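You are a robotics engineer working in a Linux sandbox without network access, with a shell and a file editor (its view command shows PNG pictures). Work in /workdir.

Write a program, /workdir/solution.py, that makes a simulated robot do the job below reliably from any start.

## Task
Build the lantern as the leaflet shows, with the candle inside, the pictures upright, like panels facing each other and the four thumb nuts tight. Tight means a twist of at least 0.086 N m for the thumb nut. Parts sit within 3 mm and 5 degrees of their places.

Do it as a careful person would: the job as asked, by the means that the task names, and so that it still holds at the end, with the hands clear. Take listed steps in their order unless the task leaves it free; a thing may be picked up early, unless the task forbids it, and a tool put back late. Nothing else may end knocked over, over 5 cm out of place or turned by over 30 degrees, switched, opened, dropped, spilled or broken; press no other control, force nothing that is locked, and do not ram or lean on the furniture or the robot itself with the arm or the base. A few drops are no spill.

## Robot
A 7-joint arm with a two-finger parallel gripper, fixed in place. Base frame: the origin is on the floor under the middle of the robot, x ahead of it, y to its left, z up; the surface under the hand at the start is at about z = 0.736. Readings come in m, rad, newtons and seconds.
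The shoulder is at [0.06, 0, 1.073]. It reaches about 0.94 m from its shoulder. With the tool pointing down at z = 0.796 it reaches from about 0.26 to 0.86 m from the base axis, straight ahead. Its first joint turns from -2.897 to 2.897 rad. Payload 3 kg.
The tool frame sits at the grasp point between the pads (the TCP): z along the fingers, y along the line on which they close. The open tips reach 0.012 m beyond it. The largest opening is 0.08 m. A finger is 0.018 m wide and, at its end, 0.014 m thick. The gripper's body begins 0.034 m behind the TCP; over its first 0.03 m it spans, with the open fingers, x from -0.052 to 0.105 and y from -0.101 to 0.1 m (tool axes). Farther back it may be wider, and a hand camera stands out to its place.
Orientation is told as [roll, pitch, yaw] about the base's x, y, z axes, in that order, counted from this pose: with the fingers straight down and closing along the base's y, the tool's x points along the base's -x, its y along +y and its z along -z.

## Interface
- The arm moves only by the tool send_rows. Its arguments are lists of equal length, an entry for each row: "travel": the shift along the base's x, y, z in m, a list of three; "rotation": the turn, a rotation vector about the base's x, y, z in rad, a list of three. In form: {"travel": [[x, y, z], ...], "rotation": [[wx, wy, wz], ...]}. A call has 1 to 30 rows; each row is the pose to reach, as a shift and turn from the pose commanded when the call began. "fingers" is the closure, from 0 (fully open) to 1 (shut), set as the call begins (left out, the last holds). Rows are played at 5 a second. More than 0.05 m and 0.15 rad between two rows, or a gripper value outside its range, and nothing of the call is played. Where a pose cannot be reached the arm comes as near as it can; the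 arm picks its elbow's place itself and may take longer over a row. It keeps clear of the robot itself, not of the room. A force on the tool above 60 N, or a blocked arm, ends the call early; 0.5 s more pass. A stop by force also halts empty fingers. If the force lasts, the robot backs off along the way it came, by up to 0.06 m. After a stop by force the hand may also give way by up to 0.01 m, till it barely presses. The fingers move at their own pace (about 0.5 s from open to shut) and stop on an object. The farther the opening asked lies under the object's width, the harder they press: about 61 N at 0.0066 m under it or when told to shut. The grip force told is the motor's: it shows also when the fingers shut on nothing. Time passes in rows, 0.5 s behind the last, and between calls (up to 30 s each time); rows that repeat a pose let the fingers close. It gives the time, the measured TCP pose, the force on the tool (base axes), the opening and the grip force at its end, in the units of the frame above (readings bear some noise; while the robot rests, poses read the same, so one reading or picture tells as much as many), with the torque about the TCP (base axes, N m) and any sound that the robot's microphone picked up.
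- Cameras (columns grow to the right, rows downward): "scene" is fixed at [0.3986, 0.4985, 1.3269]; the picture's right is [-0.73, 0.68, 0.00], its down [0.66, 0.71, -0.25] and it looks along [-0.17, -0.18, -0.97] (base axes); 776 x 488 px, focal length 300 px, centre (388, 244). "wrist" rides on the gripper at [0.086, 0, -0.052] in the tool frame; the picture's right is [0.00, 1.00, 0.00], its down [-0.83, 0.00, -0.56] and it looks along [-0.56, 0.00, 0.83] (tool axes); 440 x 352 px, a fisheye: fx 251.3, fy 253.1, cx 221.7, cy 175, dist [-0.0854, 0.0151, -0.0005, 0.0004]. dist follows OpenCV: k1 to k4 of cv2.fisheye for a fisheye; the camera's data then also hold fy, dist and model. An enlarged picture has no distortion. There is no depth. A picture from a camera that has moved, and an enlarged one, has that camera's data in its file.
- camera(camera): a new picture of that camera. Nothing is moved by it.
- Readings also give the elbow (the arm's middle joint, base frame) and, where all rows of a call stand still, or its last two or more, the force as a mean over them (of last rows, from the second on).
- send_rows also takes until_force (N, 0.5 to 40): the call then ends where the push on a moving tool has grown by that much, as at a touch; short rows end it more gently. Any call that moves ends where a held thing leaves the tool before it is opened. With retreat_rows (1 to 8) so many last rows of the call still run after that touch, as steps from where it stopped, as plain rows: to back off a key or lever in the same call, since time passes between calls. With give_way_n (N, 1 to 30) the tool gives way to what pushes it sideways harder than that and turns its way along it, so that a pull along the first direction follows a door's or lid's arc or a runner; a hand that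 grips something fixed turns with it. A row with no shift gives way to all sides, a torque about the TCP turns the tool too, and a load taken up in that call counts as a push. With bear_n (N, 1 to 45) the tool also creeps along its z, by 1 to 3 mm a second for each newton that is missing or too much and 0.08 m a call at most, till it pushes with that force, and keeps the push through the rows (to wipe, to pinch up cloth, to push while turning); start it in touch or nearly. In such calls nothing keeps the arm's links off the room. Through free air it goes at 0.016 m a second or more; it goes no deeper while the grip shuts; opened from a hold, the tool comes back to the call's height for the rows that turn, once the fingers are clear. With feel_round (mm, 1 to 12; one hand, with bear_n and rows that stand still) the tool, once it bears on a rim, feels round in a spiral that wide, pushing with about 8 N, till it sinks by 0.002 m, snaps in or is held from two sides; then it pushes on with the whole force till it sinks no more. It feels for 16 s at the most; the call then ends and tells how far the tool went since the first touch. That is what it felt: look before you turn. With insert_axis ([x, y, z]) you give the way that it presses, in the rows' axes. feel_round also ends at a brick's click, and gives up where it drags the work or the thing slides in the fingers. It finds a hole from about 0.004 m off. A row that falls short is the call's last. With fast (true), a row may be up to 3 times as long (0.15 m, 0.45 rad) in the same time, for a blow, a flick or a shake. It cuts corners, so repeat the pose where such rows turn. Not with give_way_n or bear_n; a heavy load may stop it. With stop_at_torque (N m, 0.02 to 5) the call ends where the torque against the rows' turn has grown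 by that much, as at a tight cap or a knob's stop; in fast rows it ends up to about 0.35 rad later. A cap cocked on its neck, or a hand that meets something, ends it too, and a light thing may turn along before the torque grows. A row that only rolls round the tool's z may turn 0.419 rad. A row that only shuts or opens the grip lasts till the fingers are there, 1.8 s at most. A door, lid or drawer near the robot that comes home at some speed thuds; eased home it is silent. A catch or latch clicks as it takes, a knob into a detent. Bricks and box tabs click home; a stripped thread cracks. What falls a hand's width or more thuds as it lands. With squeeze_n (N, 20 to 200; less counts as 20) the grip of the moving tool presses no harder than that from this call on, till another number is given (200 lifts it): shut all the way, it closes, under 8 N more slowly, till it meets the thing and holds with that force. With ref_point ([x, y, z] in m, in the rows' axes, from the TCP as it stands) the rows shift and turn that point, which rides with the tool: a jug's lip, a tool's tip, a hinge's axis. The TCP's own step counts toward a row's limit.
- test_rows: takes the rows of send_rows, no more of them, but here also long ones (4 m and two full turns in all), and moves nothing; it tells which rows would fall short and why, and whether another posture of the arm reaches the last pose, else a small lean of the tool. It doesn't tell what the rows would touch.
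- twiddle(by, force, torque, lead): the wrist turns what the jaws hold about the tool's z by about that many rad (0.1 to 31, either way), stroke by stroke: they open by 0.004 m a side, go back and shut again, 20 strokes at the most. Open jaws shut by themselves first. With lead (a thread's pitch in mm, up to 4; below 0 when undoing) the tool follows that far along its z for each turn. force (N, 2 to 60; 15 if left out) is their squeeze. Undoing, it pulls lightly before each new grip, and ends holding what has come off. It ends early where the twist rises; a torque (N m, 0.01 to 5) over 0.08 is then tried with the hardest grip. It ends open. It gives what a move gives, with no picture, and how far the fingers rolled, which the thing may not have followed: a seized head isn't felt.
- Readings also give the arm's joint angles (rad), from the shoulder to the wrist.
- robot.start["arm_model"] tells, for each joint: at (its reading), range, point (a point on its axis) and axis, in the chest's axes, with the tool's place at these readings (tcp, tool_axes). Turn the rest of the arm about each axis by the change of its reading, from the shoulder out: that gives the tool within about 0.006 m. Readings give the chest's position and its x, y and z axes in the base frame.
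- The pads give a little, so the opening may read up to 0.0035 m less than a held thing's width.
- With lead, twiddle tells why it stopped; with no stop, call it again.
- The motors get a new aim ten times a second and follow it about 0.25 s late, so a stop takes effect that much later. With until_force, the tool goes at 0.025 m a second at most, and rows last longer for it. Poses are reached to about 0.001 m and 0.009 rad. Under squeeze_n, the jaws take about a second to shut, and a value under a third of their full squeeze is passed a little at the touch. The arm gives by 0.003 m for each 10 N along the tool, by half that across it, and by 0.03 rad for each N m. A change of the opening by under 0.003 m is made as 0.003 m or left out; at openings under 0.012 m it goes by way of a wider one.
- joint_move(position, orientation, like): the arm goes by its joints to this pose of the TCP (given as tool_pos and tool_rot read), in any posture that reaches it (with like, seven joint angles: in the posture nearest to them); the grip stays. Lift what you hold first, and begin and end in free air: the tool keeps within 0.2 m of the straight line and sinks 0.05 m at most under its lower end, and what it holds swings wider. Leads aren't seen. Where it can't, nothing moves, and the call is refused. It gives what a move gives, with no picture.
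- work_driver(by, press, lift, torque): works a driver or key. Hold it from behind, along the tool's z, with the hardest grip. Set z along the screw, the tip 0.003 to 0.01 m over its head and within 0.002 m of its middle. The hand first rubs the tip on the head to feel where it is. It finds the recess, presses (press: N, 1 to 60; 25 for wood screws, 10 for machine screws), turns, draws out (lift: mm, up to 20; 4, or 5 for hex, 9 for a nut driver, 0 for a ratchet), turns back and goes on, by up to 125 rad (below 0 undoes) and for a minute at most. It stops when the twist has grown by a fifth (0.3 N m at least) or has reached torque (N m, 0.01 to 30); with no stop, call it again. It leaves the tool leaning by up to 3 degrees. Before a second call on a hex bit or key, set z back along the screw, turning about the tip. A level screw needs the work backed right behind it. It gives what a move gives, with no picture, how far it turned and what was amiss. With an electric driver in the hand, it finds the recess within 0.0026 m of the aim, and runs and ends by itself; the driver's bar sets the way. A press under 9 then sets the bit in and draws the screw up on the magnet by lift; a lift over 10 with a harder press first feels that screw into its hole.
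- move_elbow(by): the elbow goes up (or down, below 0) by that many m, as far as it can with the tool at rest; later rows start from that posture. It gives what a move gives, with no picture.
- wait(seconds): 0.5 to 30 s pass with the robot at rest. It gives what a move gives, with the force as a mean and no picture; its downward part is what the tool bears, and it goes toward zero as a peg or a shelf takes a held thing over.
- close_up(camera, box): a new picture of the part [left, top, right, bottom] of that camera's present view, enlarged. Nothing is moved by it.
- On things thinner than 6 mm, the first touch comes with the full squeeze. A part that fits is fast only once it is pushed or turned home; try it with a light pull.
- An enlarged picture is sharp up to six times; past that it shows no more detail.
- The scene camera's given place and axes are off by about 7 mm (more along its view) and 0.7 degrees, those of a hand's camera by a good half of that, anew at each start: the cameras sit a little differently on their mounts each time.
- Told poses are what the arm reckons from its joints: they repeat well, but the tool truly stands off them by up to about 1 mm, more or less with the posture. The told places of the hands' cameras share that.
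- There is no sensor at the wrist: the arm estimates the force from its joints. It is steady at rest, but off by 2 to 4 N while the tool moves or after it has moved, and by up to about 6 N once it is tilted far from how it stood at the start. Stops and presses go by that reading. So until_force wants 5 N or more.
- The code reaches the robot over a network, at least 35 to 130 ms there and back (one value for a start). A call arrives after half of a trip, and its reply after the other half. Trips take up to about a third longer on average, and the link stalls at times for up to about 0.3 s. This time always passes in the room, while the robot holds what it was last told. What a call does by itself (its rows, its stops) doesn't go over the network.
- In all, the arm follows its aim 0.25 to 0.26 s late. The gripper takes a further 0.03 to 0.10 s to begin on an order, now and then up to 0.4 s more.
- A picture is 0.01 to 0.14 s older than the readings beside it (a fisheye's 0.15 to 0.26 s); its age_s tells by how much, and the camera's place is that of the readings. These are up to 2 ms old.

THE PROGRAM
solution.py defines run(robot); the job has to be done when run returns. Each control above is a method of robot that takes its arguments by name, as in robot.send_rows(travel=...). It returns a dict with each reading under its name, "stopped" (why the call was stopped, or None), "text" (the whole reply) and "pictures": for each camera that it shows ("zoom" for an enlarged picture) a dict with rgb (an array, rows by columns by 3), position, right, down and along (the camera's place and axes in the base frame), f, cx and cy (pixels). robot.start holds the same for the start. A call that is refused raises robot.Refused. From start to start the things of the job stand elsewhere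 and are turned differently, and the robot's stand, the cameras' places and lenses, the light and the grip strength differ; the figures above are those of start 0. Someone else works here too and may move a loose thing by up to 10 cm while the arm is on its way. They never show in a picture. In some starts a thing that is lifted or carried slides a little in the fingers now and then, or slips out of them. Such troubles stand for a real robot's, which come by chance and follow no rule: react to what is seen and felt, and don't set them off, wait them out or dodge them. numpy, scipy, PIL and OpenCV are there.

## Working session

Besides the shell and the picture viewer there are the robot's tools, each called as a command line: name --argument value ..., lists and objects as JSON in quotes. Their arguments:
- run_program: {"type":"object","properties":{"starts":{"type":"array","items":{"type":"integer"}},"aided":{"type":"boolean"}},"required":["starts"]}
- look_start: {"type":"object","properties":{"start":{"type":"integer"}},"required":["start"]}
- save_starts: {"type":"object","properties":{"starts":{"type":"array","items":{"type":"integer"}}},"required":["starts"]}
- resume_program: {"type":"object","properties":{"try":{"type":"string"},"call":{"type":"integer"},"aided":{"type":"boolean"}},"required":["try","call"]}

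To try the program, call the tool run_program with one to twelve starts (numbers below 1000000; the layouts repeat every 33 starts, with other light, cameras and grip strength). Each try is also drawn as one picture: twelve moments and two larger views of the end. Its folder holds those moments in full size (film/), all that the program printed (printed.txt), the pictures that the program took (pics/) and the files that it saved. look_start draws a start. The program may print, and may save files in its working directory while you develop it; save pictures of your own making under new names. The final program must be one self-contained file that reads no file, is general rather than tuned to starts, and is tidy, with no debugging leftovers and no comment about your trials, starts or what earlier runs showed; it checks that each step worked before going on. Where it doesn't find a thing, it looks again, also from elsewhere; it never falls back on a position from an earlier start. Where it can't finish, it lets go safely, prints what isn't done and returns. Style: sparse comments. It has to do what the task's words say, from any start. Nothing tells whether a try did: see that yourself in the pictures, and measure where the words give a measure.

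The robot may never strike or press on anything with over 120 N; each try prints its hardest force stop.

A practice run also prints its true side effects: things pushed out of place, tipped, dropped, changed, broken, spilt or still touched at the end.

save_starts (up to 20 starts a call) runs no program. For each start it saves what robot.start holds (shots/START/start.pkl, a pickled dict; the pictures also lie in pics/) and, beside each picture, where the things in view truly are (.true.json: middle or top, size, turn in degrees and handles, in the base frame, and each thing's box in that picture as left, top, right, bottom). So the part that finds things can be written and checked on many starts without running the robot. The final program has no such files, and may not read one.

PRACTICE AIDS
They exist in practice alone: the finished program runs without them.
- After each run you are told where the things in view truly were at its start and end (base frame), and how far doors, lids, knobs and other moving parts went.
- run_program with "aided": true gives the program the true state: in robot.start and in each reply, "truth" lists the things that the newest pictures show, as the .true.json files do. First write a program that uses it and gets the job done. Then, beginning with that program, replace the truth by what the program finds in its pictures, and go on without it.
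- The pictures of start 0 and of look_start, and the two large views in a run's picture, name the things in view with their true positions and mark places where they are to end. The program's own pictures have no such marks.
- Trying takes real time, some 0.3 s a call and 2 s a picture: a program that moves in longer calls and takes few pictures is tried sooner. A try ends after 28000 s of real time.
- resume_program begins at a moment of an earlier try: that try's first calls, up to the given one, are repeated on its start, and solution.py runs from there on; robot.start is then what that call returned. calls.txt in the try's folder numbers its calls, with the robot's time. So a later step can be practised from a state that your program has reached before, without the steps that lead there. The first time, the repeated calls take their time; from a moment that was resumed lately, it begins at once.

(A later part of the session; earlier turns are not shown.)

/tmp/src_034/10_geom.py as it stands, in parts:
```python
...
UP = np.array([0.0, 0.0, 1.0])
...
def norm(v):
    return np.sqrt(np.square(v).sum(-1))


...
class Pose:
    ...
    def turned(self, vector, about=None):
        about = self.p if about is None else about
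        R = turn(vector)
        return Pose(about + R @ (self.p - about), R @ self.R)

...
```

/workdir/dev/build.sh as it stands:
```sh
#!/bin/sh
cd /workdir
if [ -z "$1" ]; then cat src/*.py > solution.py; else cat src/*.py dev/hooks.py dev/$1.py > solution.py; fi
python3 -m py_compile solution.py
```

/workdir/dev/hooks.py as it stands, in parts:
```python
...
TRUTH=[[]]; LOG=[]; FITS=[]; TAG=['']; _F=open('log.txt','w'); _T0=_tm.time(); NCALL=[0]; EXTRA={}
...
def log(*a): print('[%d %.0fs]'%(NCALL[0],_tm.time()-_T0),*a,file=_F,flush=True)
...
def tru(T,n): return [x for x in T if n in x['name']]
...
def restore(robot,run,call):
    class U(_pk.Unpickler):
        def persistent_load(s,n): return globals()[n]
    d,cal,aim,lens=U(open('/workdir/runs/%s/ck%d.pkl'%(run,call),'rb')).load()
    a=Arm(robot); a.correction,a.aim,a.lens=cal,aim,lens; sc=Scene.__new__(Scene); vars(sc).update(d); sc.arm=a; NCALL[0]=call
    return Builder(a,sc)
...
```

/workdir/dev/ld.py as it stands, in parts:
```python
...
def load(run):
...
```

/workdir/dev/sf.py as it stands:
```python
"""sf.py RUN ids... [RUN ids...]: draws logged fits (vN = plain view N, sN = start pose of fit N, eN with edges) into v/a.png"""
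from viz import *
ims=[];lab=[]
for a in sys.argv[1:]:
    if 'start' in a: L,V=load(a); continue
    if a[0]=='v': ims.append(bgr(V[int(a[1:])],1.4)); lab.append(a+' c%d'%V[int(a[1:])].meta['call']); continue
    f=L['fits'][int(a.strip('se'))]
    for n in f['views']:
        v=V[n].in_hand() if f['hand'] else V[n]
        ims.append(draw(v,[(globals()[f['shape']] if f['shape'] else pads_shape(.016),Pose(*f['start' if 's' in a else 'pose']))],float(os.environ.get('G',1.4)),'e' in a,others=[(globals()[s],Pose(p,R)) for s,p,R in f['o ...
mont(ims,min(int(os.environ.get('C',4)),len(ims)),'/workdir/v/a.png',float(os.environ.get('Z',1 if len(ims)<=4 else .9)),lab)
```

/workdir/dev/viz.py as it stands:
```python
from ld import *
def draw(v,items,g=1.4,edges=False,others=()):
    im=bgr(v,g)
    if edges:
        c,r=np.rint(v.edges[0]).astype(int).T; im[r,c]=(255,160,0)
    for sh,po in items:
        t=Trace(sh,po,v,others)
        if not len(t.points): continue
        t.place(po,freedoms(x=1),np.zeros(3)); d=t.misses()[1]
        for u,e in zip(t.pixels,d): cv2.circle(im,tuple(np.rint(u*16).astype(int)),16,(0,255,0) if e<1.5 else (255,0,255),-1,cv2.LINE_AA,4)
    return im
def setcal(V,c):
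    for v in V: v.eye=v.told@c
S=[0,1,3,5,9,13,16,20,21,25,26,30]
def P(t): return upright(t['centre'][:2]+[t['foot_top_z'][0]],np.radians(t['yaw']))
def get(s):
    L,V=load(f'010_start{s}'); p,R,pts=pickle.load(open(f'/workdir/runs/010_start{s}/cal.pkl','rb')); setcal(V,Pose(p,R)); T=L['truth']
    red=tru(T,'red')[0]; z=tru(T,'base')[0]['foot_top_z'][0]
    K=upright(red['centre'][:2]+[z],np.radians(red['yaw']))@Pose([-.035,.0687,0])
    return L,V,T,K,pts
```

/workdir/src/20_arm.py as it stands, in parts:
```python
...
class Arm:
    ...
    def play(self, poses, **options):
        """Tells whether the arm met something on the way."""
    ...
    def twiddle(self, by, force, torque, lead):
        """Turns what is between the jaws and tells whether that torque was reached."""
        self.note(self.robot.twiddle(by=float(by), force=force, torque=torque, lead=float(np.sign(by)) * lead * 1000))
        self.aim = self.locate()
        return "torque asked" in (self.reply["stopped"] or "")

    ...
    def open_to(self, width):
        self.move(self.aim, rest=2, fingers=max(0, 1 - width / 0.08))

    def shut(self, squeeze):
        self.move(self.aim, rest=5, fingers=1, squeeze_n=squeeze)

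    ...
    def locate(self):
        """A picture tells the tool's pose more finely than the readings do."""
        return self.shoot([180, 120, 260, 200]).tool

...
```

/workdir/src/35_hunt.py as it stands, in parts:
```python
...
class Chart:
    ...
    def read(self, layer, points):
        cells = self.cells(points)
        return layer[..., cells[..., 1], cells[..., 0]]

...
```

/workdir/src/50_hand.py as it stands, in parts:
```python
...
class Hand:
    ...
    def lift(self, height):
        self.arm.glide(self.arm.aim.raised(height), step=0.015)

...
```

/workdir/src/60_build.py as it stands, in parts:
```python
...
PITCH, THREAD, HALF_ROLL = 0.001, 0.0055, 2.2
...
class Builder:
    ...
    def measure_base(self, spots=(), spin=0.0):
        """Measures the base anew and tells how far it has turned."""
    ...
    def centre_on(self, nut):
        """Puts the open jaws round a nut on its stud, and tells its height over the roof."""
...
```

```bash
cd /workdir && grep -n -E "twiddle|measure_base|TROUBLE|screw_on|retighten|GAP" runs/035_start1030/log.txt | sed -n '/screw_on/,$p' | cut -c1-260 | sed -e 's/F \[.*//' | head -120
```

```text
197:[352 648s] screw_on
218:[393 712s]   fit#77 measure_base LANTERN 0.60 [-0.6, 0.5, -0.2] [0.0, 0.0, 9.8]
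225:[418 763s]     GAP 5.2
226:[419 869s]     twiddle {'by': 24.0, 'force': 20, 'torque': 0.08, 'lead': 1.0} stop:  
230:[423 872s]     GAP 2.8
231:[424 985s]     twiddle {'by': 22.81, 'force': 20, 'torque': 0.08, 'lead': 1.0} stop:  
235:[428 987s]     GAP 0.1
236:[429 1019s]     twiddle {'by': 5.623, 'force': 20, 'torque': 0.08, 'lead': 1.0} stop: the twist at the wrist rose to the torque asked for 
240:[433 1021s]     GAP 0.1
241:[434 1040s]     twiddle {'by': 0.2, 'force': 60, 'torque': 0.17, 'lead': 1.0} stop: the twist at the wrist rose to the torque asked for 
243:[436 1041s]   fit#83 measure_base LANTERN 0.87 [0.2, 0.3, 0.1] [-0.0, 0.0, -34.9]
244:[437 1042s] screw_on
272:[473 1082s]   fit#95 measure_base LANTERN 0.70 [-0.0, 0.4, -0.2] [-0.0, -0.0, -6.1]
279:[488 1107s]     GAP 5.4
280:[489 1184s]     twiddle {'by': 24.0, 'force': 20, 'torque': 0.08, 'lead': 1.0} stop:  
284:[493 1186s]     GAP 2.8
285:[494 1267s]     twiddle {'by': 22.863, 'force': 20, 'torque': 0.08, 'lead': 1.0} stop:  
289:[498 1269s]     GAP 0.3
290:[499 1295s]     twiddle {'by': 6.753, 'force': 20, 'torque': 0.08, 'lead': 1.0} stop: the twist at the wrist rose to the torque asked for 
294:[503 1296s]     GAP 0.2
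295:[504 1305s]     twiddle {'by': 0.2, 'force': 60, 'torque': 0.17, 'lead': 1.0} stop:  
297:[506 1306s]   fit#101 measure_base LANTERN 0.67 [0.3, -0.4, -0.0] [0.0, -0.0, -8.2]
298:[507 1329s]     twiddle {'by': 0.2, 'force': 60, 'torque': 0.16, 'lead': 1.0} stop:  
300:[509 1330s]   fit#102 measure_base LANTERN 0.65 [0.5, -0.2, -0.0] [-0.0, 0.0, -123.4]
301:[510 1352s]     twiddle {'by': 0.2, 'force': 60, 'torque': 0.11, 'lead': 1.0} stop:  
303:[512 1353s]   fit#103 measure_base LANTERN 0.45 [0.8, -0.3, -2.2] [-0.0, 0.0, -211.1]
304:[512 1353s]   fit#104 measure_base LANTERN 0.66 [0.6, 0.0, -0.1] [-0.0, 0.0, -214.1]
305:[513 1374s]     twiddle {'by': 0.2, 'force': 60, 'torque': 0.11, 'lead': 1.0} stop: the twist at the wrist rose to the torque asked for 
307:[515 1375s]   fit#105 measure_base LANTERN 0.67 [0.1, 0.4, 0.1] [-0.0, -0.0, -13.5]
308:[516 1376s] screw_on
332:[550 1420s]   fit#114 measure_base LANTERN 0.77 [-0.6, 0.4, 0.2] [-0.0, 0.0, -0.9]
339:[565 1452s]     GAP 5.6
340:[566 1543s]     twiddle {'by': 24.0, 'force': 20, 'torque': 0.08, 'lead': 1.0} stop:  
344:[570 1545s]     GAP 3.1
345:[571 1644s]     twiddle {'by': 24.0, 'force': 20, 'torque': 0.08, 'lead': 1.0} stop:  
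349:[575 1646s]     GAP 0.3
350:[576 1676s]     twiddle {'by': 6.961, 'force': 20, 'torque': 0.08, 'lead': 1.0} stop: the twist at the wrist rose to the torque asked for 
354:[580 1678s]     GAP -0.0
355:[581 1702s]     twiddle {'by': 0.2, 'force': 60, 'torque': 0.17, 'lead': 1.0} stop:  
357:[583 1702s]   fit#120 measure_base LANTERN 0.52 [-0.1, 0.7, -0.4] [-0.0, 0.0, -96.4]
358:[583 1703s]   fit#121 measure_base LANTERN 0.55 [-0.3, 0.5, -0.2] [-0.0, 0.0, -95.8]
359:[584 1724s]     twiddle {'by': 0.2, 'force': 60, 'torque': 0.11, 'lead': 1.0} stop: the twist at the wrist rose to the torque asked for 
361:[586 1725s]   fit#122 measure_base LANTERN 0.51 [0.2, 0.3, -0.3] [0.0, -0.0, -41.6]
362:[586 1725s]   fit#123 measure_base LANTERN 0.53 [0.1, 0.1, -0.0] [0.0, 0.0, -41.6]
363:[587 1726s] screw_on
366:[587 1726s] TROUBLE screw_on there is no way to take a nut
391:[637 1803s]   fit#131 measure_base LANTERN 0.69 [0.1, 1.3, 0.1] [0.0, 0.0, 3.5]
392:[637 1804s] screw_on
413:[672 1851s]   fit#140 measure_base LANTERN 0.72 [0.3, 0.0, -0.2] [0.0, 0.0, -0.5]
420:[691 1887s]     GAP 5.6
421:[692 1988s]     twiddle {'by': 24.0, 'force': 20, 'torque': 0.08, 'lead': 1.0} stop:  
425:[696 1990s]     GAP 2.9
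426:[697 2101s]     twiddle {'by': 22.913, 'force': 20, 'torque': 0.08, 'lead': 1.0} stop:  
430:[703 2104s]     GAP 0.4
431:[704 2140s]     twiddle {'by': 7.471, 'force': 20, 'torque': 0.08, 'lead': 1.0} stop: the twist at the wrist rose to the torque asked for 
435:[708 2142s]     GAP 0.6
436:[709 2167s]     twiddle {'by': 0.2, 'force': 60, 'torque': 0.17, 'lead': 1.0} stop: the twist at the wrist rose to the torque asked for 
438:[711 2168s]   fit#146 measure_base LANTERN 0.64 [-0.2, 0.5, 0.0] [0.0, 0.0, -55.1]
439:[712 2169s] retighten nut
442:[717 2173s]     GAP 0.9
443:[718 2198s]     twiddle {'by': 0.2, 'force': 60, 'torque': 0.17, 'lead': 1.0} stop:  
445:[720 2199s]   fit#148 measure_base LANTERN 0.60 [-0.1, 1.1, 0.3] [0.0, 0.0, -133.2]
446:[721 2225s]     twiddle {'by': 0.2, 'force': 60, 'torque': 0.11, 'lead': 1.0} stop: the twist at the wrist rose to the torque asked for 
448:[723 2225s]   fit#149 measure_base LANTERN 0.62 [0.2, -0.3, -0.2] [0.0, 0.0, -132.4]
449:[724 2226s] retighten nut
452:[731 2232s]     GAP 0.6
453:[732 2260s]     twiddle {'by': 0.2, 'force': 60, 'torque': 0.17, 'lead': 1.0} stop: the twist at the wrist rose to the torque asked for 
455:[734 2261s]   fit#151 measure_base LANTERN 0.72 [-1.0, -0.0, -0.0] [0.0, 0.0, -30.3]
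456:[735 2262s] retighten nut
459:[740 2265s]     GAP 0.6
460:[741 2277s]     twiddle {'by': 0.2, 'force': 60, 'torque': 0.17, 'lead': 1.0} stop:  
462:[743 2278s]   fit#153 measure_base LANTERN 0.33 [-1.9, 3.8, -0.2] [0.0, 0.0, -124.7]
463:[743 2278s]   fit#154 measure_base LANTERN 0.35 [-2.0, 3.9, -0.2] [0.0, 0.0, -124.0]
464:[743 2278s] TROUBLE retighten the base is not where it was
472:[771 2304s] retighten nut
475:[778 2311s]     GAP 0.6
476:[779 2325s]     twiddle {'by': 0.2, 'force': 60, 'torque': 0.17, 'lead': 1.0} stop:  
478:[781 2326s]   fit#156 measure_base LANTERN 0.43 [0.2, 1.1, -1.2] [0.0, 0.0, -180.6]
479:[781 2326s]   fit#157 measure_base LANTERN 0.45 [0.2, 1.1, -1.3] [0.0, 0.0, -180.8]
480:[781 2326s] TROUBLE retighten the base is not where it was
488:[809 2352s] retighten nut
491:[814 2357s]     GAP 0.1
492:[815 2386s]     twiddle {'by': 0.2, 'force': 60, 'torque': 0.17, 'lead': 1.0} stop: the twist at the wrist rose to the torque asked for 
494:[817 2387s]   fit#159 measure_base LANTERN 0.42 [0.3, 1.5, -1.6] [0.0, 0.0, -208.4]
495:[817 2387s]   fit#160 measure_base LANTERN 0.43 [0.8, 1.3, -1.8] [0.0, 0.0, -217.6]
496:[817 2387s] TROUBLE retighten the base is not where it was
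504:[845 2411s] retighten nut
507:[852 2417s]     GAP 0.2
508:[853 2442s]     twiddle {'by': 0.2, 'force': 60, 'torque': 0.17, 'lead': 1.0} stop: the twist at the wrist rose to the torque asked for 
510:[855 2442s]   fit#162 measure_base LANTERN 0.68 [-0.6, 1.0, 0.2] [0.0, 0.0, -64.3]
511:[856 2443s] retighten nut
514:[861 2447s]     GAP 0.3
515:[862 2459s]     twiddle {'by': 0.2, 'force': 60, 'torque': 0.17, 'lead': 1.0} stop:  
517:[864 2460s]   fit#164 measure_base LANTERN 0.62 [-0.1, 0.9, -0.4] [0.0, 0.0, -121.1]
518:[865 2475s]     twiddle {'by': 0.2, 'force': 60, 'torque': 0.11, 'lead': 1.0} stop:  
520:[867 2476s]   fit#165 measure_base LANTERN 0.59 [-0.0, 0.1, 0.2] [0.0, 0.0, -187.8]
521:[868 2501s]     twiddle {'by': 0.2, 'force': 60, 'torque': 0.11, 'lead': 1.0} stop: the twist at the wrist rose to the torque asked for 
523:[870 2502s]   fit#166 measure_base LANTERN 0.63 [0.2, -0.8, 0.2] [0.0, 0.0, -74.8]
```

```bash
cd /workdir && cat src/25_fit.py src/27_parts.py
```

```text
# ---------------------------------------------------------------- shapes and their fit to pictures

STIFFNESS = 8
SQUARE = np.array([[1, 1, 0], [-1, 1, 0], [-1, -1, 0], [1, -1, 0]], float)


def circle(radius, z, count=24):
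    return np.array([radius * heading(a) + z * UP for a in np.arange(count) * 2 * np.pi / count])


class Shape:
    """Sampled edges, turned surfaces with moving outlines, and convex solids that hide things."""

    def __init__(self, spacing):
        self.spacing = spacing
        self.points, self.tangents = np.zeros((0, 3)), np.zeros((0, 3))
        self.turned = np.zeros((0, 5))
        self.solids = []

    def line(self, a, b, spacing=None):
        a, b = np.array(a, float), np.array(b, float)
        count = max(2, round(norm(b - a) / (spacing or self.spacing)))
        self.points = np.vstack([self.points, a + np.outer((np.arange(count) + 0.5) / count, b - a)])
        self.tangents = np.vstack([self.tangents, np.tile(unit(b - a), (count, 1))])

    def loop(self, corners, spacing=None):
        for a, b in zip(corners, np.roll(corners, -1, 0)):
            self.line(a, b, spacing)

    def ring(self, radius, z, count, at=(0, 0, 0)):
        self.points = np.vstack([self.points, circle(radius, z, count) + at])
        self.tangents = np.vstack([self.tangents, np.cross(UP, circle(1, 0, count))])

    def solid(self, corners):
        self.solids.append((np.array(corners), np.unique(ConvexHull(corners).equations.round(7), axis=0)))

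    def block(self, low, high):
        self.solid(grid(*zip(low, high)))

    def box(self, half, height, at=Pose()):
        foot, top = at.out(SQUARE * half), at.out(SQUARE * half + UP * height)
        self.loop(top)
        self.loop(foot)
        for a, b in zip(foot, top):
            self.line(a, b)
        self.solid(np.vstack([foot, top]))
        return self

    def lathe(self, profile, at=(0, 0, 0), spacing=None):
        for (r0, z0), (r1, z1) in zip(profile, profile[1:]):
            count = round((z1 - z0) / (spacing or self.spacing))
            for t in (np.arange(count) + 0.5) / max(count, 1):
                row = [at[0], at[1], z0 + t * (z1 - z0), r0 + t * (r1 - r0), (r1 - r0) / (z1 - z0)]
                self.turned = np.vstack([self.turned, row])
        self.solid(np.vstack([circle(r, z, 16) for r, z in profile]) + at)

    @cached_property
    def corners(self):
        return np.vstack([corners for corners, _ in self.solids])

    @cached_property
    def middle(self):
        return (self.corners.min(0) + self.corners.max(0)) / 2

    def outline(self, eye):
        centre, radius, slope = self.turned[:, :3], self.turned[:, 3:4], self.turned[:, 4:]
        sight = (eye - centre) * [1, 1, 0]
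        cosine = (radius + slope * (eye[2] - centre[:, 2:])) / (norm(sight)[:, None] + 1e-9)
        seen = np.abs(cosine[:, 0]) < 0.95
        points, tangents = [self.points], [self.tangents]
        for side in (1, -1):
            outward = cosine * unit(sight) + side * np.sqrt(np.abs(1 - cosine ** 2)) * np.cross(UP, unit(sight))
            points.append((centre + radius * outward)[seen])
            tangents.append(unit(UP + slope * outward)[seen])
        return np.vstack(points), np.vstack(tangents)

    def holds(self, point, margin):
        return any((planes[:, :3] @ point + planes[:, 3]).max() < margin for _, planes in self.solids)

    def hides(self, points, eye, margin):
        hidden = np.zeros(len(points), bool)
        for _, planes in self.solids:
            start = points @ planes[:, :3].T + planes[:, 3] - margin
            rate = (eye - points) @ planes[:, :3].T + 1e-12
            cut = -start / rate
            hidden |= np.where(rate < 0, cut, 0).max(1, initial=0) < np.where(rate > 0, cut, 1).min(1, initial=1)
        return hidden


def finger_shape():
    shape = Shape(0)
    shape.block([-0.009, 0, -0.006], [0.009, 0.0125, 0.0122])
    shape.solid(np.vstack([grid([-0.0105, 0.0105], [0.007, 0.015], [0.003]),
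                           grid([-0.0105, 0.0105], [0.012, 0.027], [-0.02, -0.04])]))
    return shape


FINGER = finger_shape()


def in_sight(view, points, others=()):
    """Which points lie in the picture, behind neither the hand nor the other (shape, pose) pairs."""
    seen = view.covers(view.project(points), 3)
    local, eye = view.tool.into(points), view.tool.into(view.eye.p)
    seen &= local[:, 2] - eye[2] > 0.33 * (eye[0] - local[:, 0])
    gap = np.array([0, view.opening / 2, 0])
    for mirror in ([1, 1, 1], [1, -1, 1]):
        seen[seen] = ~FINGER.hides(local[seen] * mirror - gap, eye * mirror - gap, 0.0008)
    for shape, pose in others:
        seen[seen] = ~shape.hides(pose.into(points[seen]), pose.into(view.eye.p), 0.0005)
    return seen


def freedoms(x=0.0, y=0.0, z=0.0, rx=0.0, ry=0.0, rz=0.0):
    """How far a thing may be shifted and turned, along the axes that its pose is given in."""
    sizes = np.array([x, y, z, rx, ry, rz])
    return np.diag(sizes)[sizes > 0]


def turning(axes, angle):
    return np.c_[0 * axes, angle * axes]


class Trace:
    """A shape's visible edge samples in one view."""

    def __init__(self, shape, pose, view, others):
        eye = pose.into(view.eye.p)
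        points, tangents = shape.outline(eye)
        seen = ~shape.hides(points, eye, -0.00005) & in_sight(view, pose.out(points), others)
        seen &= norm(np.cross(tangents, unit(points - eye))) > 0.2
        self.view, self.points, self.tangents = view, points[seen], tangents[seen]

    def place(self, pose, free, pivot):
        view, world = self.view, pose.out(self.points)
        self.pixels = view.project(world)
        onward = view.project(pose.out(self.points + 1e-5 * self.tangents))
        self.normals = unit(onward - self.pixels) @ [[0, 1], [-1, 0]]
        self.bins = np.rint(bearing(self.normals.T) * 8 / np.pi).astype(int) % 8
        self.scale = view.f / view.eye.into(world)[:, 2]
        flow = free[:, None, :3] + np.cross(free[:, None, 3:], self.points - pivot)
        self.flow = (view.project(pose.out(self.points + 1e-3 * flow)) - self.pixels) * 1e3

    def look_up(self, table, pixels):
        column, row = np.moveaxis(np.clip(np.rint(pixels), 0, table.shape[1] - 1).astype(np.int32), -1, 0)
        return table[self.bins, row, column]

    def votes(self, steps, tolerance):
        distance = self.look_up(self.view.edge_maps[0], self.pixels + np.tensordot(steps, self.flow, 1))
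        return np.maximum(0, 1 - distance / (1.5 + tolerance * self.scale)).sum(-1)

    def misses(self):
        offset = self.view.edges[0][self.look_up(self.view.edge_maps[1], self.pixels)] - self.pixels
        across = np.sum(offset * self.normals, 1)
        return across, np.maximum(np.abs(across), norm(offset) - 1.5)


def best_of(fits):
    return max(fits, key=lambda result: result[1], default=(None, 0.0))


def fit(shape, pose, views, free, others=(), pivot=(0, 0, 0), step=None, tries=4):
    """The pose within the given freedoms that best explains the edges seen, and the share it explains."""
    pivot, free = np.array(pivot, float), np.c_[free[:, :3] @ pose.R, free[:, 3:] @ pose.R]
    step = step or min(0.0015, shape.spacing / 2)

    def moved(start, amounts):
        twist = amounts @ free
        return start @ Pose().turned(twist[3:], pivot).shifted(twist[:3])

    def traces_at(at):
        return [t for t in (Trace(shape, at, view, others) for view in views) if len(t.points) and len(t.view.edges[1])]

    def refine(amounts):
        at = moved(pose, amounts)
        traces = traces_at(at)
        if sum(len(t.points) for t in traces) < 8:
            return at, 0.0
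        for tolerance in step * np.array([1.2, 1.2, 0.8, 0.5, 0.3, 0.2, 0.2]):
            matrix, vector, hits = np.eye(len(free)) * STIFFNESS, -STIFFNESS * amounts, []
            for t in traces:
                t.place(at, free, pivot)
                across, distance = t.misses()
                weight = np.maximum(0, 1 - (distance / (1.3 + tolerance * t.scale)) ** 2) ** 2
                slope = np.sum(t.flow * t.normals, 2)
                matrix += (slope * weight) @ slope.T
                vector += (slope * weight) @ across
                hits.extend(weight)
            change = np.linalg.solve(matrix, vector)
            at, amounts = moved(at, change), amounts + change
        return at, sum(hits) / max(len(hits), 24)

    traces = traces_at(pose)
    if not traces:
        return pose, 0.0
    lever = np.vstack([t.points for t in traces]) - pivot
    spans = np.array([np.percentile(norm(f[:3] + np.cross(f[3:], lever)), 80) for f in free])
    while np.prod(2 * np.rint(spans / step) + 1) > 30000:
        step *= 1.15
    steps = grid(*[np.linspace(-1, 1, 2 * n + 1) * (n > 0) for n in np.rint(spans / step).astype(int)])
    votes = np.zeros(len(steps))
    for t in traces:
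        t.place(pose, free, pivot)
        votes += np.concatenate([t.votes(steps[i:i + 2000], step) for i in range(0, len(steps), 2000)])
    results = []
    while len(results) < tries and votes.max() >= 0:
        best = steps[votes.argmax()]
        results.append(refine(best))
        votes[norm((steps - best) * spans) < 1.9 * step] = -1
    return best_of(results)


# ---------------------------------------------------------------- the parts, each with its origin under its middle

PLATE, SEAT, STUD_FOOT, ROD_TOP = 0.024, 0.020, 0.153, 0.162
RODS = SQUARE * 0.052
POST_LENGTH, PANEL_HEIGHT, ROOF_PLATE, BOARD = 0.125, 0.12, 0.008, 0.008
POST_TOP = SEAT + POST_LENGTH
ROOF_TOP = POST_TOP + ROOF_PLATE
PANEL_HALF = np.array([0.045, 0.0015, 0])
NUT_RADIUS, NUT_BODY, ON_CONE = 0.0088, 0.016, 2.275


def base_shape():
    shape = Shape(0.008).box(0.07, PLATE)
    shape.ring(0.02, PLATE, 32)
    for rod in RODS:
        shape.loop(rod + SQUARE * 0.0106 + UP * PLATE, 0.004)
        shape.lathe([(0.0028, PLATE), (0.0028, 0.152)], rod)
        shape.lathe([(0.003, 0.152), (0.003, 0.161), (0.002, ROD_TOP)], rod, 0.003)
        shape.ring(0.002, ROD_TOP, 10, rod)
    return shape


def stud_shape():
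    shape = Shape(0.001)
    shape.lathe([(0.003, -0.008), (0.003, -0.001), (0.002, 0)])
    shape.ring(0.002, 0, 12)
    return shape


def post_shape():
    shape = Shape(0.012)
    side = [[0.01, -0.01, 0], [0.01, -0.0021, 0], [0.0058, -0.0021, 0], [0.0058, 0.0021, 0], [0.01, 0.0021, 0]]
    section = np.vstack([upright([0, 0, 0], k * QUARTER).out(side) for k in range(4)])
    for z in (0, POST_LENGTH):
        shape.loop(section + UP * z, 0.002)
        shape.ring(0.0033, z, 16)
    for corner in section[np.abs(section).max(1) > 0.009]:
        shape.line(corner, corner + UP * POST_LENGTH)
    shape.block([-0.0058, -0.0058, 0], [0.0058, 0.0058, POST_LENGTH])
    for corner in SQUARE:
        shape.block(corner * 0.0021, corner * 0.01 + UP * POST_LENGTH)
    return shape


def panel_shape():
    shape = Shape(0.005).box(PANEL_HALF, PANEL_HEIGHT)
    for corner in grid([-PANEL_HALF[0], PANEL_HALF[0]], [0.001], [0, PANEL_HEIGHT]):
        shape.line(corner, corner * [1, -1, 1], 0.0002)
    return shape


def roof_shape(foot):
    shape, top = Shape(0.006).box(0.07, ROOF_PLATE, Pose(UP * foot)), foot + ROOF_PLATE
    for rod in RODS:
        shape.ring(0.0036, top, 16, rod)
    shape.ring(0.036, top, 24)
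    shape.solid(np.vstack([circle(0.035, top, 12), circle(0.008, top + 0.012, 12)]))
    shape.lathe(np.add([(0.01, 0.019), (0.012, 0.021), (0.012, 0.034), (0.01, 0.037)], (0, top)), spacing=0.006)
    return shape


def lantern_shape():
    shape = roof_shape(POST_TOP).box(0.07, PLATE)
    shape.block([-0.062, -0.062, PLATE], [0.062, 0.062, POST_TOP])
    return shape


def candle_shape():
    shape = Shape(0.004)
    shape.lathe([(0.0191, 0), (0.0191, 0.048)])
    for radius, z, count in (0.0191, 0, 32), (0.0191, 0.0485, 24), (0.016, 0.0497, 16):
        shape.ring(radius, z, count)
    shape.lathe([(0.002, 0.046), (0.0044, 0.0536), (0.001, 0.066)], spacing=0.003)
    return shape


def pads_shape(opening):
    shape = Shape(0.0005)
    edges = ([(0.0095, -0.005), (0.0095, 0.0095)], [(0.001, 0.0099), (0.0135, 0.01)],
             [(0.001, -0.0054), (0.0135, -0.0054)])
    for side, ends in itertools.product((1, -1), edges):
        shape.line(*[[0.00875, side * (opening / 2 + y), z] for y, z in ends])
    return shape


def nut_shape():
    shape = Shape(0.0015)
    shape.lathe([(NUT_RADIUS, 0), (NUT_RADIUS, NUT_BODY), (0.004, 0.021)])
    shape.lathe([(0.004, 0.021), (0.002, 0.024)])
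    for radius, z, count in (NUT_RADIUS, 0, 32), (0.0032, 0, 10), (NUT_RADIUS, NUT_BODY, 16), (0.002, 0.024, 10):
        shape.ring(radius, z, count)
    return shape


SLOT, RACK_ROWS = 0.025, np.arange(4) * 0.045 - 0.0675
RACK_POSTS = [Pose([-0.067, y, BOARD]) for y in RACK_ROWS]
RACK_PANELS = [Pose([0.035, y + 0.0005, BOARD], turn([0.033, 0, 0])) for y in RACK_ROWS]


def rack_shape(filled):
    shape = Shape(0.012).box(0.09, BOARD)
    for post, panel in zip(RACK_POSTS, RACK_PANELS):
        shape.block(panel.p - [0.04, 0.009, 0], panel.p + [0.04, 0.009, SLOT])
        shape.block(post.p - [0.003, 0.003, 0], post.p + [0.003, 0.003, SLOT])
        if filled:
            shape.box(0.01, POST_LENGTH, post)
            shape.box(PANEL_HALF, PANEL_HEIGHT, panel)
    return shape


BASE, POST, ROOF, CANDLE, NUT = base_shape(), post_shape(), roof_shape(0), candle_shape(), nut_shape()
STUD, PANEL, LANTERN = stud_shape(), panel_shape(), lantern_shape()
RACK, FULL_RACK = rack_shape(False), rack_shape(True)
```

```bash
cd /workdir && cat dev/nutyaw.py; cd dev && timeout 200 python3 nutyaw.py 035_start1030 | cut -c1-200 | head -70
```

```text
"""true nut angle past the first 0.08 stop, after each later twiddle"""
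import pickle,re,sys,glob,numpy as np
for r in sys.argv[1:]:
  for d in sorted(glob.glob(f'runs/{r}*')):
    L=pickle.load(open(d+'/log.pkl','rb')); T=dict(L.get('truths',[])); N=[]
    for c,t in L.get('texts',[]):
        if 'fingers rolled' in t and c+1 in T:
            p=np.array(eval(re.search(r'tool_pos: (.*)',t).group(1)))
            n=min([x for x in T[c+1] if 'nut' in x['name']],key=lambda x:np.linalg.norm(p-x['centre'])); ro=[x for x in T[c+1] if 'roof' in x['name']][0]
            y=ro['yaw']-n['yaw']; e=next((e for e in N if np.linalg.norm(e[0]-p)<.04),None)
            if not e:
                if 'asked' in t: N.append([p,y,[]])
            else: e[2].append('%.0f%s'%((y-e[1]+45)%90-45,'T' if 'asked' in t else ''))
    print(d[5:],' | '.join(' '.join(e[2][:12]) for e in N))
```

```bash
cd /workdir/dev && timeout 200 python3 sf.py 035_start1030 153 156 159 162 | tail -5
```

```text
(no output)
```

```bash
cd /workdir && timeout 300 python3 dev/nutyaw.py 035 | cut -c1-200 | head -70
```

```text
035_start1000 11 13T 19T | 7T 9T | 13T 14T | 8T 14T
035_start1003 6T 3T | 10T 18T | 10T 11 10 6T | 11T 11T
035_start1006 10 15 15 15 15T 14 15T | 9T 10 10 10 10T | 2T 3T | 3 3T 3 3 3 3 2T
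035_start1009 7T | 9T
035_start1012 
035_start1015 12T 21T | 4T 8T | 8T 11 10T | 9T 5T
035_start1018 11T 21T | 12T 14T | 19T 21T | 4T 9T
035_start1021 8 12T 12T | 4 4T 5 5 5 1T | 6T 10 8T | 5T 6T
035_start1024 11 13T 20T | 7T 17T | 8T 14T | 13T 13T 14T 15T
035_start1027 11T 11T | 4T 9T | 5T 12T | 10T 18T
035_start1030 8T | 10 11 11 10T -17T | 13 10T | 6T 5 7 3T |  | -3T
```

View /workdir/v/a.png

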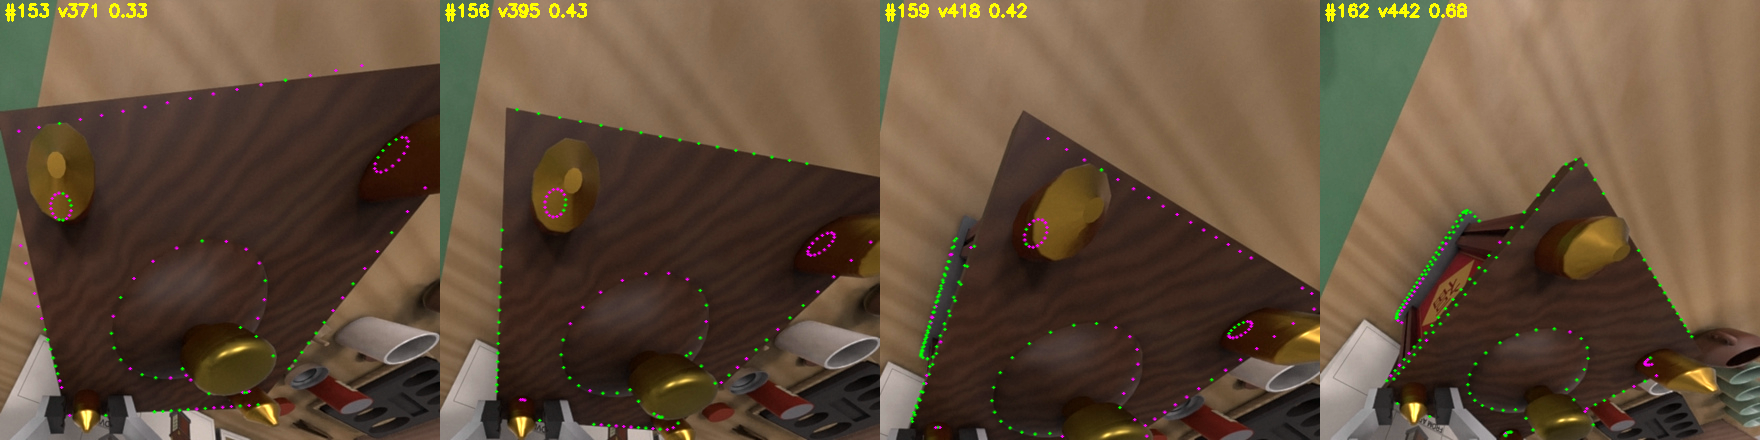

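```bash
cd /workdir && cat > dev/nuty2.py <<'E'
import pickle,re,sys,glob,numpy as np
for d in sys.argv[1:]:
    d='runs/'+d
    L=pickle.load(open(d+'/log.pkl','rb')); T=dict(L.get('truths',[])); lg=open(d+'/log.txt').read()
    ask={int(m[0]):m[1] for m in re.findall(r"\[(\d+) \d+s\]\s+twiddle (\{.*?\})",lg)}
    first=True; X=dict(L['texts'])
    for c,t in L.get('texts',[]):
        if 'fingers rolled' in t and c+1 in T:
            a=eval(ask[c])
            if a['by']>10 and 'asked' not in t: continue
            p=np.array(eval(re.search(r'tool_pos: (.*)',t).group(1)))
            def rel(k):
                n=min([x for x in T[k] if 'nut' in x['name']],key=lambda x:np.linalg.norm(p-x['centre'])); ro=[x for x in T[k] if 'roof' in x['name']][0]
                return n,ro
            n,ro=rel(c+1); k=max(k for k in T if k<c); n0,ro0=rel(k)
            if first: print(t[:900]); print(n); first=False
            t0=float(re.search(r'time: (.*)',X[max(k for k in X if k<c)]).group(1)); t1=float(re.search(r'time: (.*)',t).group(1))
            print(c,n['name'],a['torque'],'T' if 'asked' in t else '-',re.search(r'fingers rolled[^\n]*',t).group(0)[:50],'rel before %.1f after %.1f'%((ro0['yaw']-n0['yaw'])%360,(ro['yaw']-n['yaw'])%360),'spin %.1f'%(ro['yaw']-ro0['yaw']),'dz %.2f'%(1e3*(n['centre'][2]-ro['centre'][2])),'dt %.1f'%(t1-t0))
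E
timeout 300 python3 dev/nuty2.py 035_start1021 035_start1003 | cut -c1-300
```

```text
time: 1292.8
tool_pos: [0.5423, 0.6003, 0.916]
tool_rot: [0.005, 0.011, 1.833]
contact_force: [0.2, 0.1, -0.3]
mean force: [0.29, 0.12, -0.35]
ft_torque: [0.01, 0.06, -0.05]
grip_width: 0.0279
finger_force: 0.1
joint angles: [0.693, 0.935, 0.34, 1.073, -0.298, 1.189, -0.815]
elbow: [0.274, 0.213, 1.198]
chest position: [0.0001, 0.0001, 1.0732]
chest axes: [[1.0, 0.0, 0.0], [0.0, 1.0, 0.0], [0.0, 0.0, 1.0]]
fingers rolled: 16.755
strokes: 8
stopped: the twist at the wrist rose to the torque asked for
{'name': 'thumb nut', 'centre': [0.542, 0.601, 0.912], 'size': [0.018, 0.018, 0.024], 'yaw': -148.0, 'tilt': 0, 'foot_top_z': [0.9, 0.924]}
750 thumb nut 0.08 T fingers rolled: 16.755 rel before 251.0 after 146.0 spin 0.0 dz -3.00 dt 74.0
761 thumb nut 0.17 - fingers rolled: 0.209 rel before 146.0 after 154.0 spin 0.0 dz -3.00 dt 5.0
764 thumb nut 0.16 T fingers rolled: 0.017 rel before 154.0 after 158.0 spin 0.0 dz -3.00 dt 11.8
829 thumb nut 0.08 T fingers rolled: 1.641 rel before 0.0 after 96.0 spin 0.0 dz -3.00 dt 22.1
834 thumb nut 0.17 - fingers rolled: 0.209 rel before 96.0 after 100.0 spin 0.0 dz -3.00 dt 12.0
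837 thumb nut 0.16 T fingers rolled: 0.0 rel before 100.0 after 100.0 spin 0.0 dz -3.00 dt 11.7
898 thumb nut 0.08 T fingers rolled: 1.641 rel before 34.0 after 127.0 spin 0.0 dz -3.00 dt 22.1
905 thumb nut 0.17 T fingers rolled: 0.017 rel before 127.0 after 133.0 spin 0.0 dz -3.00 dt 12.6
1024 thumb nut 0.08 T fingers rolled: 0.733 rel before 36.0 after 99.0 spin 0.0 dz -3.00 dt 20.9
1029 thumb nut 0.17 T fingers rolled: 0.017 rel before 99.0 after 104.0 spin 1.0 dz -3.00 dt 11.6
1038 thumb nut 0.17 T fingers rolled: 0.0 rel before 104.0 after 105.0 spin 0.0 dz -3.00 dt 11.3
1047 thumb nut 0.17 T fingers rolled: 0.017 rel before 158.0 after 158.0 spin 0.0 dz -3.00 dt 11.7
1056 thumb nut 0.17 - fingers rolled: 0.209 rel before 101.0 after 101.0 spin -1.0 dz -3.00 dt 5.6
1059 thumb nut 0.16 - fingers rolled: 0.209 rel before 101.0 after 101.0 spin 0.0 dz -3.00 dt 5.9
1062 thumb nut 0.15 - fingers rolled: 0.209 rel before 101.0 after 101.0 spin 0.0 dz -3.00 dt 5.6
1065 thumb nut 0.14 T fingers rolled: 0.017 rel before 101.0 after 97.0 spin 0.0 dz -3.00 dt 11.8
1074 thumb nut 0.17 - fingers rolled: 0.209 rel before 132.0 after 137.0 spin 0.0 dz -3.00 dt 5.1
1077 thumb nut 0.16 T fingers rolled: 0.017 rel before 137.0 after 135.0 spin 0.0 dz -3.00 dt 12.9
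time: 923.8
tool_pos: [0.5883, 0.5264, 0.9175]
tool_rot: [0.003, -0.005, 0.697]
contact_force: [-2.2, 0.0, -0.7]
mean force: [-2.16, 0.08, -0.68]
ft_torque: [0.01, -0.21, -0.1]
grip_width: 0.0277
finger_force: 0.1
joint angles: [0.651, 0.791, 0.187, 1.297, -0.148, 1.061, 0.161]
elbow: [0.275, 0.183, 1.2378]
chest position: [-0.0001, 0.0001, 1.073]
chest axes: [[1.0, 0.0, 0.0], [0.0, 1.0, 0.0], [0.0, 0.0, 1.0]]
fingers rolled: 1.117
strokes: 3
stopped: the twist at the wrist rose to the torque asked for
{'name': 'thumb nut', 'centre': [0.588, 0.526, 0.914], 'size': [0.018, 0.018, 0.024], 'yaw': -163.0, 'tilt': 0, 'foot_top_z': [0.902, 0.926]}
550 thumb nut 0.08 T fingers rolled: 1.117 rel before 63.0 after 154.0 spin 0.0 dz -2.00 dt 22.5
555 thumb nut 0.17 T fingers rolled: 0.017 rel before 154.0 after 160.0 spin -1.0 dz -2.00 dt 11.5
618 thumb nut 0.08 T fingers rolled: 1.518 rel before 156.0 after 249.0 spin 0.0 dz -2.00 dt 23.2
623 thumb nut 0.17 T fingers rolled: 0.017 rel before 249.0 after 259.0 spin 0.0 dz -2.00 dt 11.8
687 thumb nut 0.08 T fingers rolled: 1.117 rel before 86.0 after 159.0 spin 0.0 dz -2.00 dt 22.5
692 thumb nut 0.17 T fingers rolled: 0.0 rel before 159.0 after 169.0 spin -2.0 dz -2.00 dt 11.8
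795 thumb nut 0.08 T fingers rolled: 1.518 rel before 115.0 after 211.0 spin 0.0 dz -2.00 dt 23.6
800 thumb nut 0.17 T fingers rolled: 0.017 rel before 211.0 after 222.0 spin 0.0 dz -2.00 dt 12.3
815 thumb nut 0.17 T fingers rolled: 0.017 rel before 160.0 after 157.0 spin 0.0 dz -2.00 dt 11.4
824 thumb nut 0.17 T fingers rolled: 0.017 rel before 258.0 after 267.0 spin -6.0 dz -2.00 dt 11.6
833 thumb nut 0.17 - fingers rolled: 0.209 rel before 169.0 after 170.0 spin -7.0 dz -2.00 dt 5.3
836 thumb nut 0.11 - fingers rolled: 0.209 rel before 170.0 after 169.0 spin 0.0 dz -2.00 dt 12.4
839 thumb nut 0.11 T fingers rolled: 0.017 rel before 169.0 after 165.0 spin 0.0 dz -2.00 dt 12.2
854 thumb nut 0.17 T fingers rolled: 0.017 rel before 222.0 after 222.0 spin 0.0 dz -2.00 dt 11.7
```

```bash
cd /workdir && cat dev/e8.py; ls runs/035_start1018/ck*.pkl | sort -V | tail -4; ls runs/035_start1021/ck*.pkl | sort -V | tail -4;  tail -5 runs/035_start1018/calls.txt; tail -3 runs/035_start1018/log.txt | cut -c1-150
```

```text
def main(robot):
    import os,glob,re
    S=int(os.getcwd().split('start')[-1]); run='033_start%d'%S; call={1:682,18:627}[S]
    c=max(c for c in (int(re.search(r'ck(\d+)',p).group(1)) for p in glob.glob(f'/workdir/runs/{run}/ck*')) if c<call)
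    b=restore(robot,run,c); NCALL[0]=call; sc=b.scene
    def steps():
        yield 'r',b.recover,()
        for rod in RODS:
            if not b.occupant(sc.nuts,Pose(rod+UP*ROOF_TOP),.008): yield 'n',b.screw_on,(rod,)
    b.steps=steps; b.build()
runs/035_start1018/ck776.pkl
runs/035_start1018/ck785.pkl
runs/035_start1018/ck794.pkl
runs/035_start1018/ck803.pkl
runs/035_start1021/ck1041.pkl
runs/035_start1021/ck1050.pkl
runs/035_start1021/ck1068.pkl
runs/035_start1021/ck1080.pkl
800 1725.9 s twiddle
801 1725.9 s close_up
802 1726.0 s close_up
803 1728.2 s send_rows
804 1731.9 s send_rows
[800 2147s]     twiddle {'by': 0.2, 'force': 60, 'torque': 0.17, 'lead': 1.0} stop: the twist at the wrist rose to the torque asked for F [1.2, -1.2, 
[800 2147s]     KEY fingers rolled 0.0
[802 2148s]   fit#160 measure_base LANTERN 0.63 [0.1, 0.6, -1.3] [0.0, 0.0, 3.1]
```

```bash
cd /workdir && cat > dev/e10.py <<'E'
def main(robot):
    import os
    S=int(os.getcwd().split('start')[-1]); run='035_start%d'%S; call={1018:803,1021:1080}[S]
    b=restore(robot,run,call); sc=b.scene; arm=b.arm
    def rel():
        T=TRUTH[0]; n=min(tru(T,'nut'),key=lambda x:norm(arm.tool.p-x['centre'])); ro=tru(T,'roof')[0]
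        return (ro['yaw']-n['yaw']), ro['yaw']
    for nut in sc.nuts[:2]:
        b.centre_on(nut); a0=rel()[0]
        def show(tag):
            a,y=rel(); log('X',tag,'%.0f'%((a-a0+180)%360-180),'roof %.0f'%y,'Tz',arm.reply['ft_torque'][2])
        for cyc in range(3):
            arm.twiddle(-0.9,60,0.4,PITCH); show('loose'); b.centre_on(nut)
            if cyc==0:
                arm.shut(200); arm.locate(); show('shut')
                for k in range(24):
                    arm.play([arm.aim.turned(-UP*np.radians(2.5))]*3); arm.locate(); show('roll%d'%k)
                arm.open_to(.028); arm.locate(); show('open')
                continue
            r=arm.twiddle(5,20,0.08,PITCH); show('.08 %d'%r); b.centre_on(nut)
            for tq in (.09,.11,.14,.17,.17,.17,.11,.11):
                r=arm.twiddle(.2,60,tq,PITCH); show('%.2f %d'%(tq,r))
        b.hand.lift(.04); b.measure_base(spin=.3)
E
dev/build.sh e10
```

```text
(no output)
```

resume_program --try "035_start1018" --call 803 --aided true

```text
start 1018: the program ran to its end; ended at 2306 s after 234 calls; force stops 0; side effects: none; picture: runs/041_start1018/film.png
truly, at the start (base frame, m): lantern base middle [0.356, 0.501, 0.826], turned -32.0 degrees; battery candle middle [0.434, 0.599, 0.778], turned 1.0 degrees; lantern roof middle [0.142, 0.486, 0.768], turned -39.0 degrees; grooved post middle [0.152, 0.668, 0.816], turned -38.0 degrees; red lantern panel middle [0.233, 0.604, 0.813], turned -38.0 degrees; grooved post middle [0.179, 0.704, 0.816], turned -38.0 degrees; cream lantern panel middle [0.26, 0.64, 0.813], turned -38.0 degrees; grooved post middle [0.207, 0.74, 0.816], turned -38.0 degrees; red lantern panel middle [0.287, 0.675, 0.813], turned -38.0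 degrees; grooved post middle [0.234, 0.775, 0.816], turned -38.0 degrees; cream lantern panel middle [0.315, 0.711, 0.813], turned -38.0 degrees; thumb nut middle [0.375, 0.35, 0.754], turned -91.0 degrees; thumb nut middle [0.479, 0.435, 0.754], turned 31.0 degrees; thumb nut middle [0.263, 0.368, 0.754], turned -42.0 degrees; thumb nut middle [0.233, 0.417, 0.754], turned 130.0 degrees; tea towel middle [0.638, 0.297, 0.765], its own corners [[0.686, 0.372, 0.748], [0.739, 0.292, 0.746], [0.715, 0.315, 0.78], [0.545, 0.276, 0.747]], 25% lying open
truly, at the end (base frame, m): lantern base middle [0.355, 0.499, 0.826], turned -34.0 degrees; lantern roof middle [0.355, 0.498, 0.913], turned -34.0 degrees; grooved post middle [0.341, 0.571, 0.828], turned 57.0 degrees; red lantern panel middle [0.327, 0.455, 0.829], turned -33.0 degrees; grooved post middle [0.427, 0.514, 0.828], turned 56.0 degrees; grooved post middle [0.283, 0.484, 0.828], turned 56.0 degrees; grooved post middle [0.37, 0.428, 0.828], turned 146.0 degrees; thumb nut middle [0.341, 0.571, 0.91], turned -132.0 degrees; thumb nut middle [0.427, 0.514, 0.91], turned -127.0 degrees; thumb nut middle [0.37, 0.427, 0.91], turned -52.0 degrees; thumb nut middle [0.283, 0.485, 0.91], turned 167.0 degrees; parts rack middle [0.247, 0.68, 0.762], turned -38.0 degrees; small pitcher middle [0.041, 0.624, 0.773], turned -33.0 degrees; tea strainer middle [0.09, 0.693, 0.759], turned -33.0 degrees; clay teapot middle [-0.032, 0.571, 0.768], turned -33.0 degrees; leaflet middle [0.527, 0.76, 0.878], turned -35.0 degrees
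```

```bash
cd /workdir && grep ' X ' runs/041_start1018/log.txt | sed 's/^.* X //; s/roof //' | paste -sd'|' | fold -w 220
```

```text
loose -52 -33 Tz -0.02|shut -52 -33 Tz 0.01|roll0 -50 -33 Tz 0.07|roll1 -48 -33 Tz 0.05|roll2 -45 -33 Tz 0.05|roll3 -42 -33 Tz 0.1|roll4 -40 -33 Tz 0.16|roll5 -37 -33 Tz 0.05|roll6 -35 -33 Tz 0.14|roll7 -33 -33 Tz 0.12|r
oll8 -30 -33 Tz 0.22|roll9 -28 -33 Tz -0.04|roll10 -25 -33 Tz 0.1|roll11 -22 -33 Tz 0.03|roll12 -20 -33 Tz 0.06|roll13 -18 -33 Tz 0.03|roll14 -15 -33 Tz -0.07|roll15 -12 -33 Tz 0.15|roll16 -10 -33 Tz 0.07|roll17 -8 -33 T
z 0.18|roll18 -6 -33 Tz 0.11|roll19 -3 -33 Tz 0.12|roll20 -1 -33 Tz 0.26|roll21 1 -33 Tz 0.26|roll22 2 -33 Tz 0.0|roll23 3 -33 Tz 0.18|open 3 -33 Tz 0.02|loose -49 -33 Tz 0.0|.08 1 -10 -33 Tz 0.06|0.09 1 -8 -33 Tz -0.01|
0.11 1 -4 -33 Tz -0.05|0.14 1 -3 -33 Tz -0.11|0.17 1 1 -33 Tz -0.11|0.17 1 3 -33 Tz 0.01|0.17 1 5 -33 Tz -0.04|0.11 1 6 -33 Tz -0.08|0.11 1 7 -33 Tz -0.08|loose -44 -33 Tz 0.01|.08 1 -6 -33 Tz -0.1|0.09 1 -5 -33 Tz -0.01
|0.11 1 0 -33 Tz -0.04|0.14 1 1 -33 Tz 0.03|0.17 1 1 -33 Tz -0.05|0.17 1 4 -34 Tz -0.02|0.17 1 6 -34 Tz 0.02|0.11 1 9 -34 Tz -0.05|0.11 1 12 -34 Tz 0.0|loose -51 -34 Tz -0.12|shut -51 -34 Tz -0.05|roll0 -48 -34 Tz -0.1|r
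oll1 -46 -34 Tz -0.04|roll2 -43 -34 Tz -0.09|roll3 -41 -34 Tz -0.12|roll4 -38 -34 Tz -0.2|roll5 -36 -34 Tz -0.02|roll6 -33 -34 Tz 0.0|roll7 -31 -34 Tz -0.07|roll8 -28 -34 Tz -0.06|roll9 -26 -34 Tz -0.03|roll10 -23 -34 Tz
 -0.02|roll11 -21 -34 Tz 0.01|roll12 -18 -34 Tz -0.08|roll13 -16 -34 Tz -0.07|roll14 -13 -34 Tz 0.12|roll15 -11 -34 Tz -0.16|roll16 -8 -34 Tz 0.01|roll17 -6 -34 Tz -0.05|roll18 -4 -34 Tz 0.0|roll19 -1 -34 Tz -0.15|roll20
 1 -34 Tz 0.38|roll21 3 -34 Tz 0.07|roll22 5 -34 Tz 0.26|roll23 8 -34 Tz 0.35|open 8 -34 Tz -0.12|loose 7 -34 Tz -0.1|.08 1 7 -34 Tz -0.07|0.09 1 8 -34 Tz 0.05|0.11 1 9 -34 Tz -0.03|0.14 1 10 -34 Tz -0.01|0.17 1 11 -34 T
z -0.03|0.17 1 11 -34 Tz -0.03|0.17 1 11 -34 Tz -0.03|0.11 1 11 -34 Tz -0.11|0.11 1 11 -34 Tz 0.04|loose 9 -34 Tz -0.05|.08 1 9 -34 Tz 0.0|0.09 1 11 -34 Tz -0.18|0.11 1 11 -34 Tz -0.08|0.14 1 11 -34 Tz -0.15|0.17 1 11 -3
4 Tz -0.1|0.17 1 12 -34 Tz -0.19|0.17 1 12 -34 Tz -0.11|0.11 1 12 -34 Tz -0.14|0.11 1 12 -34 Tz -0.11
```

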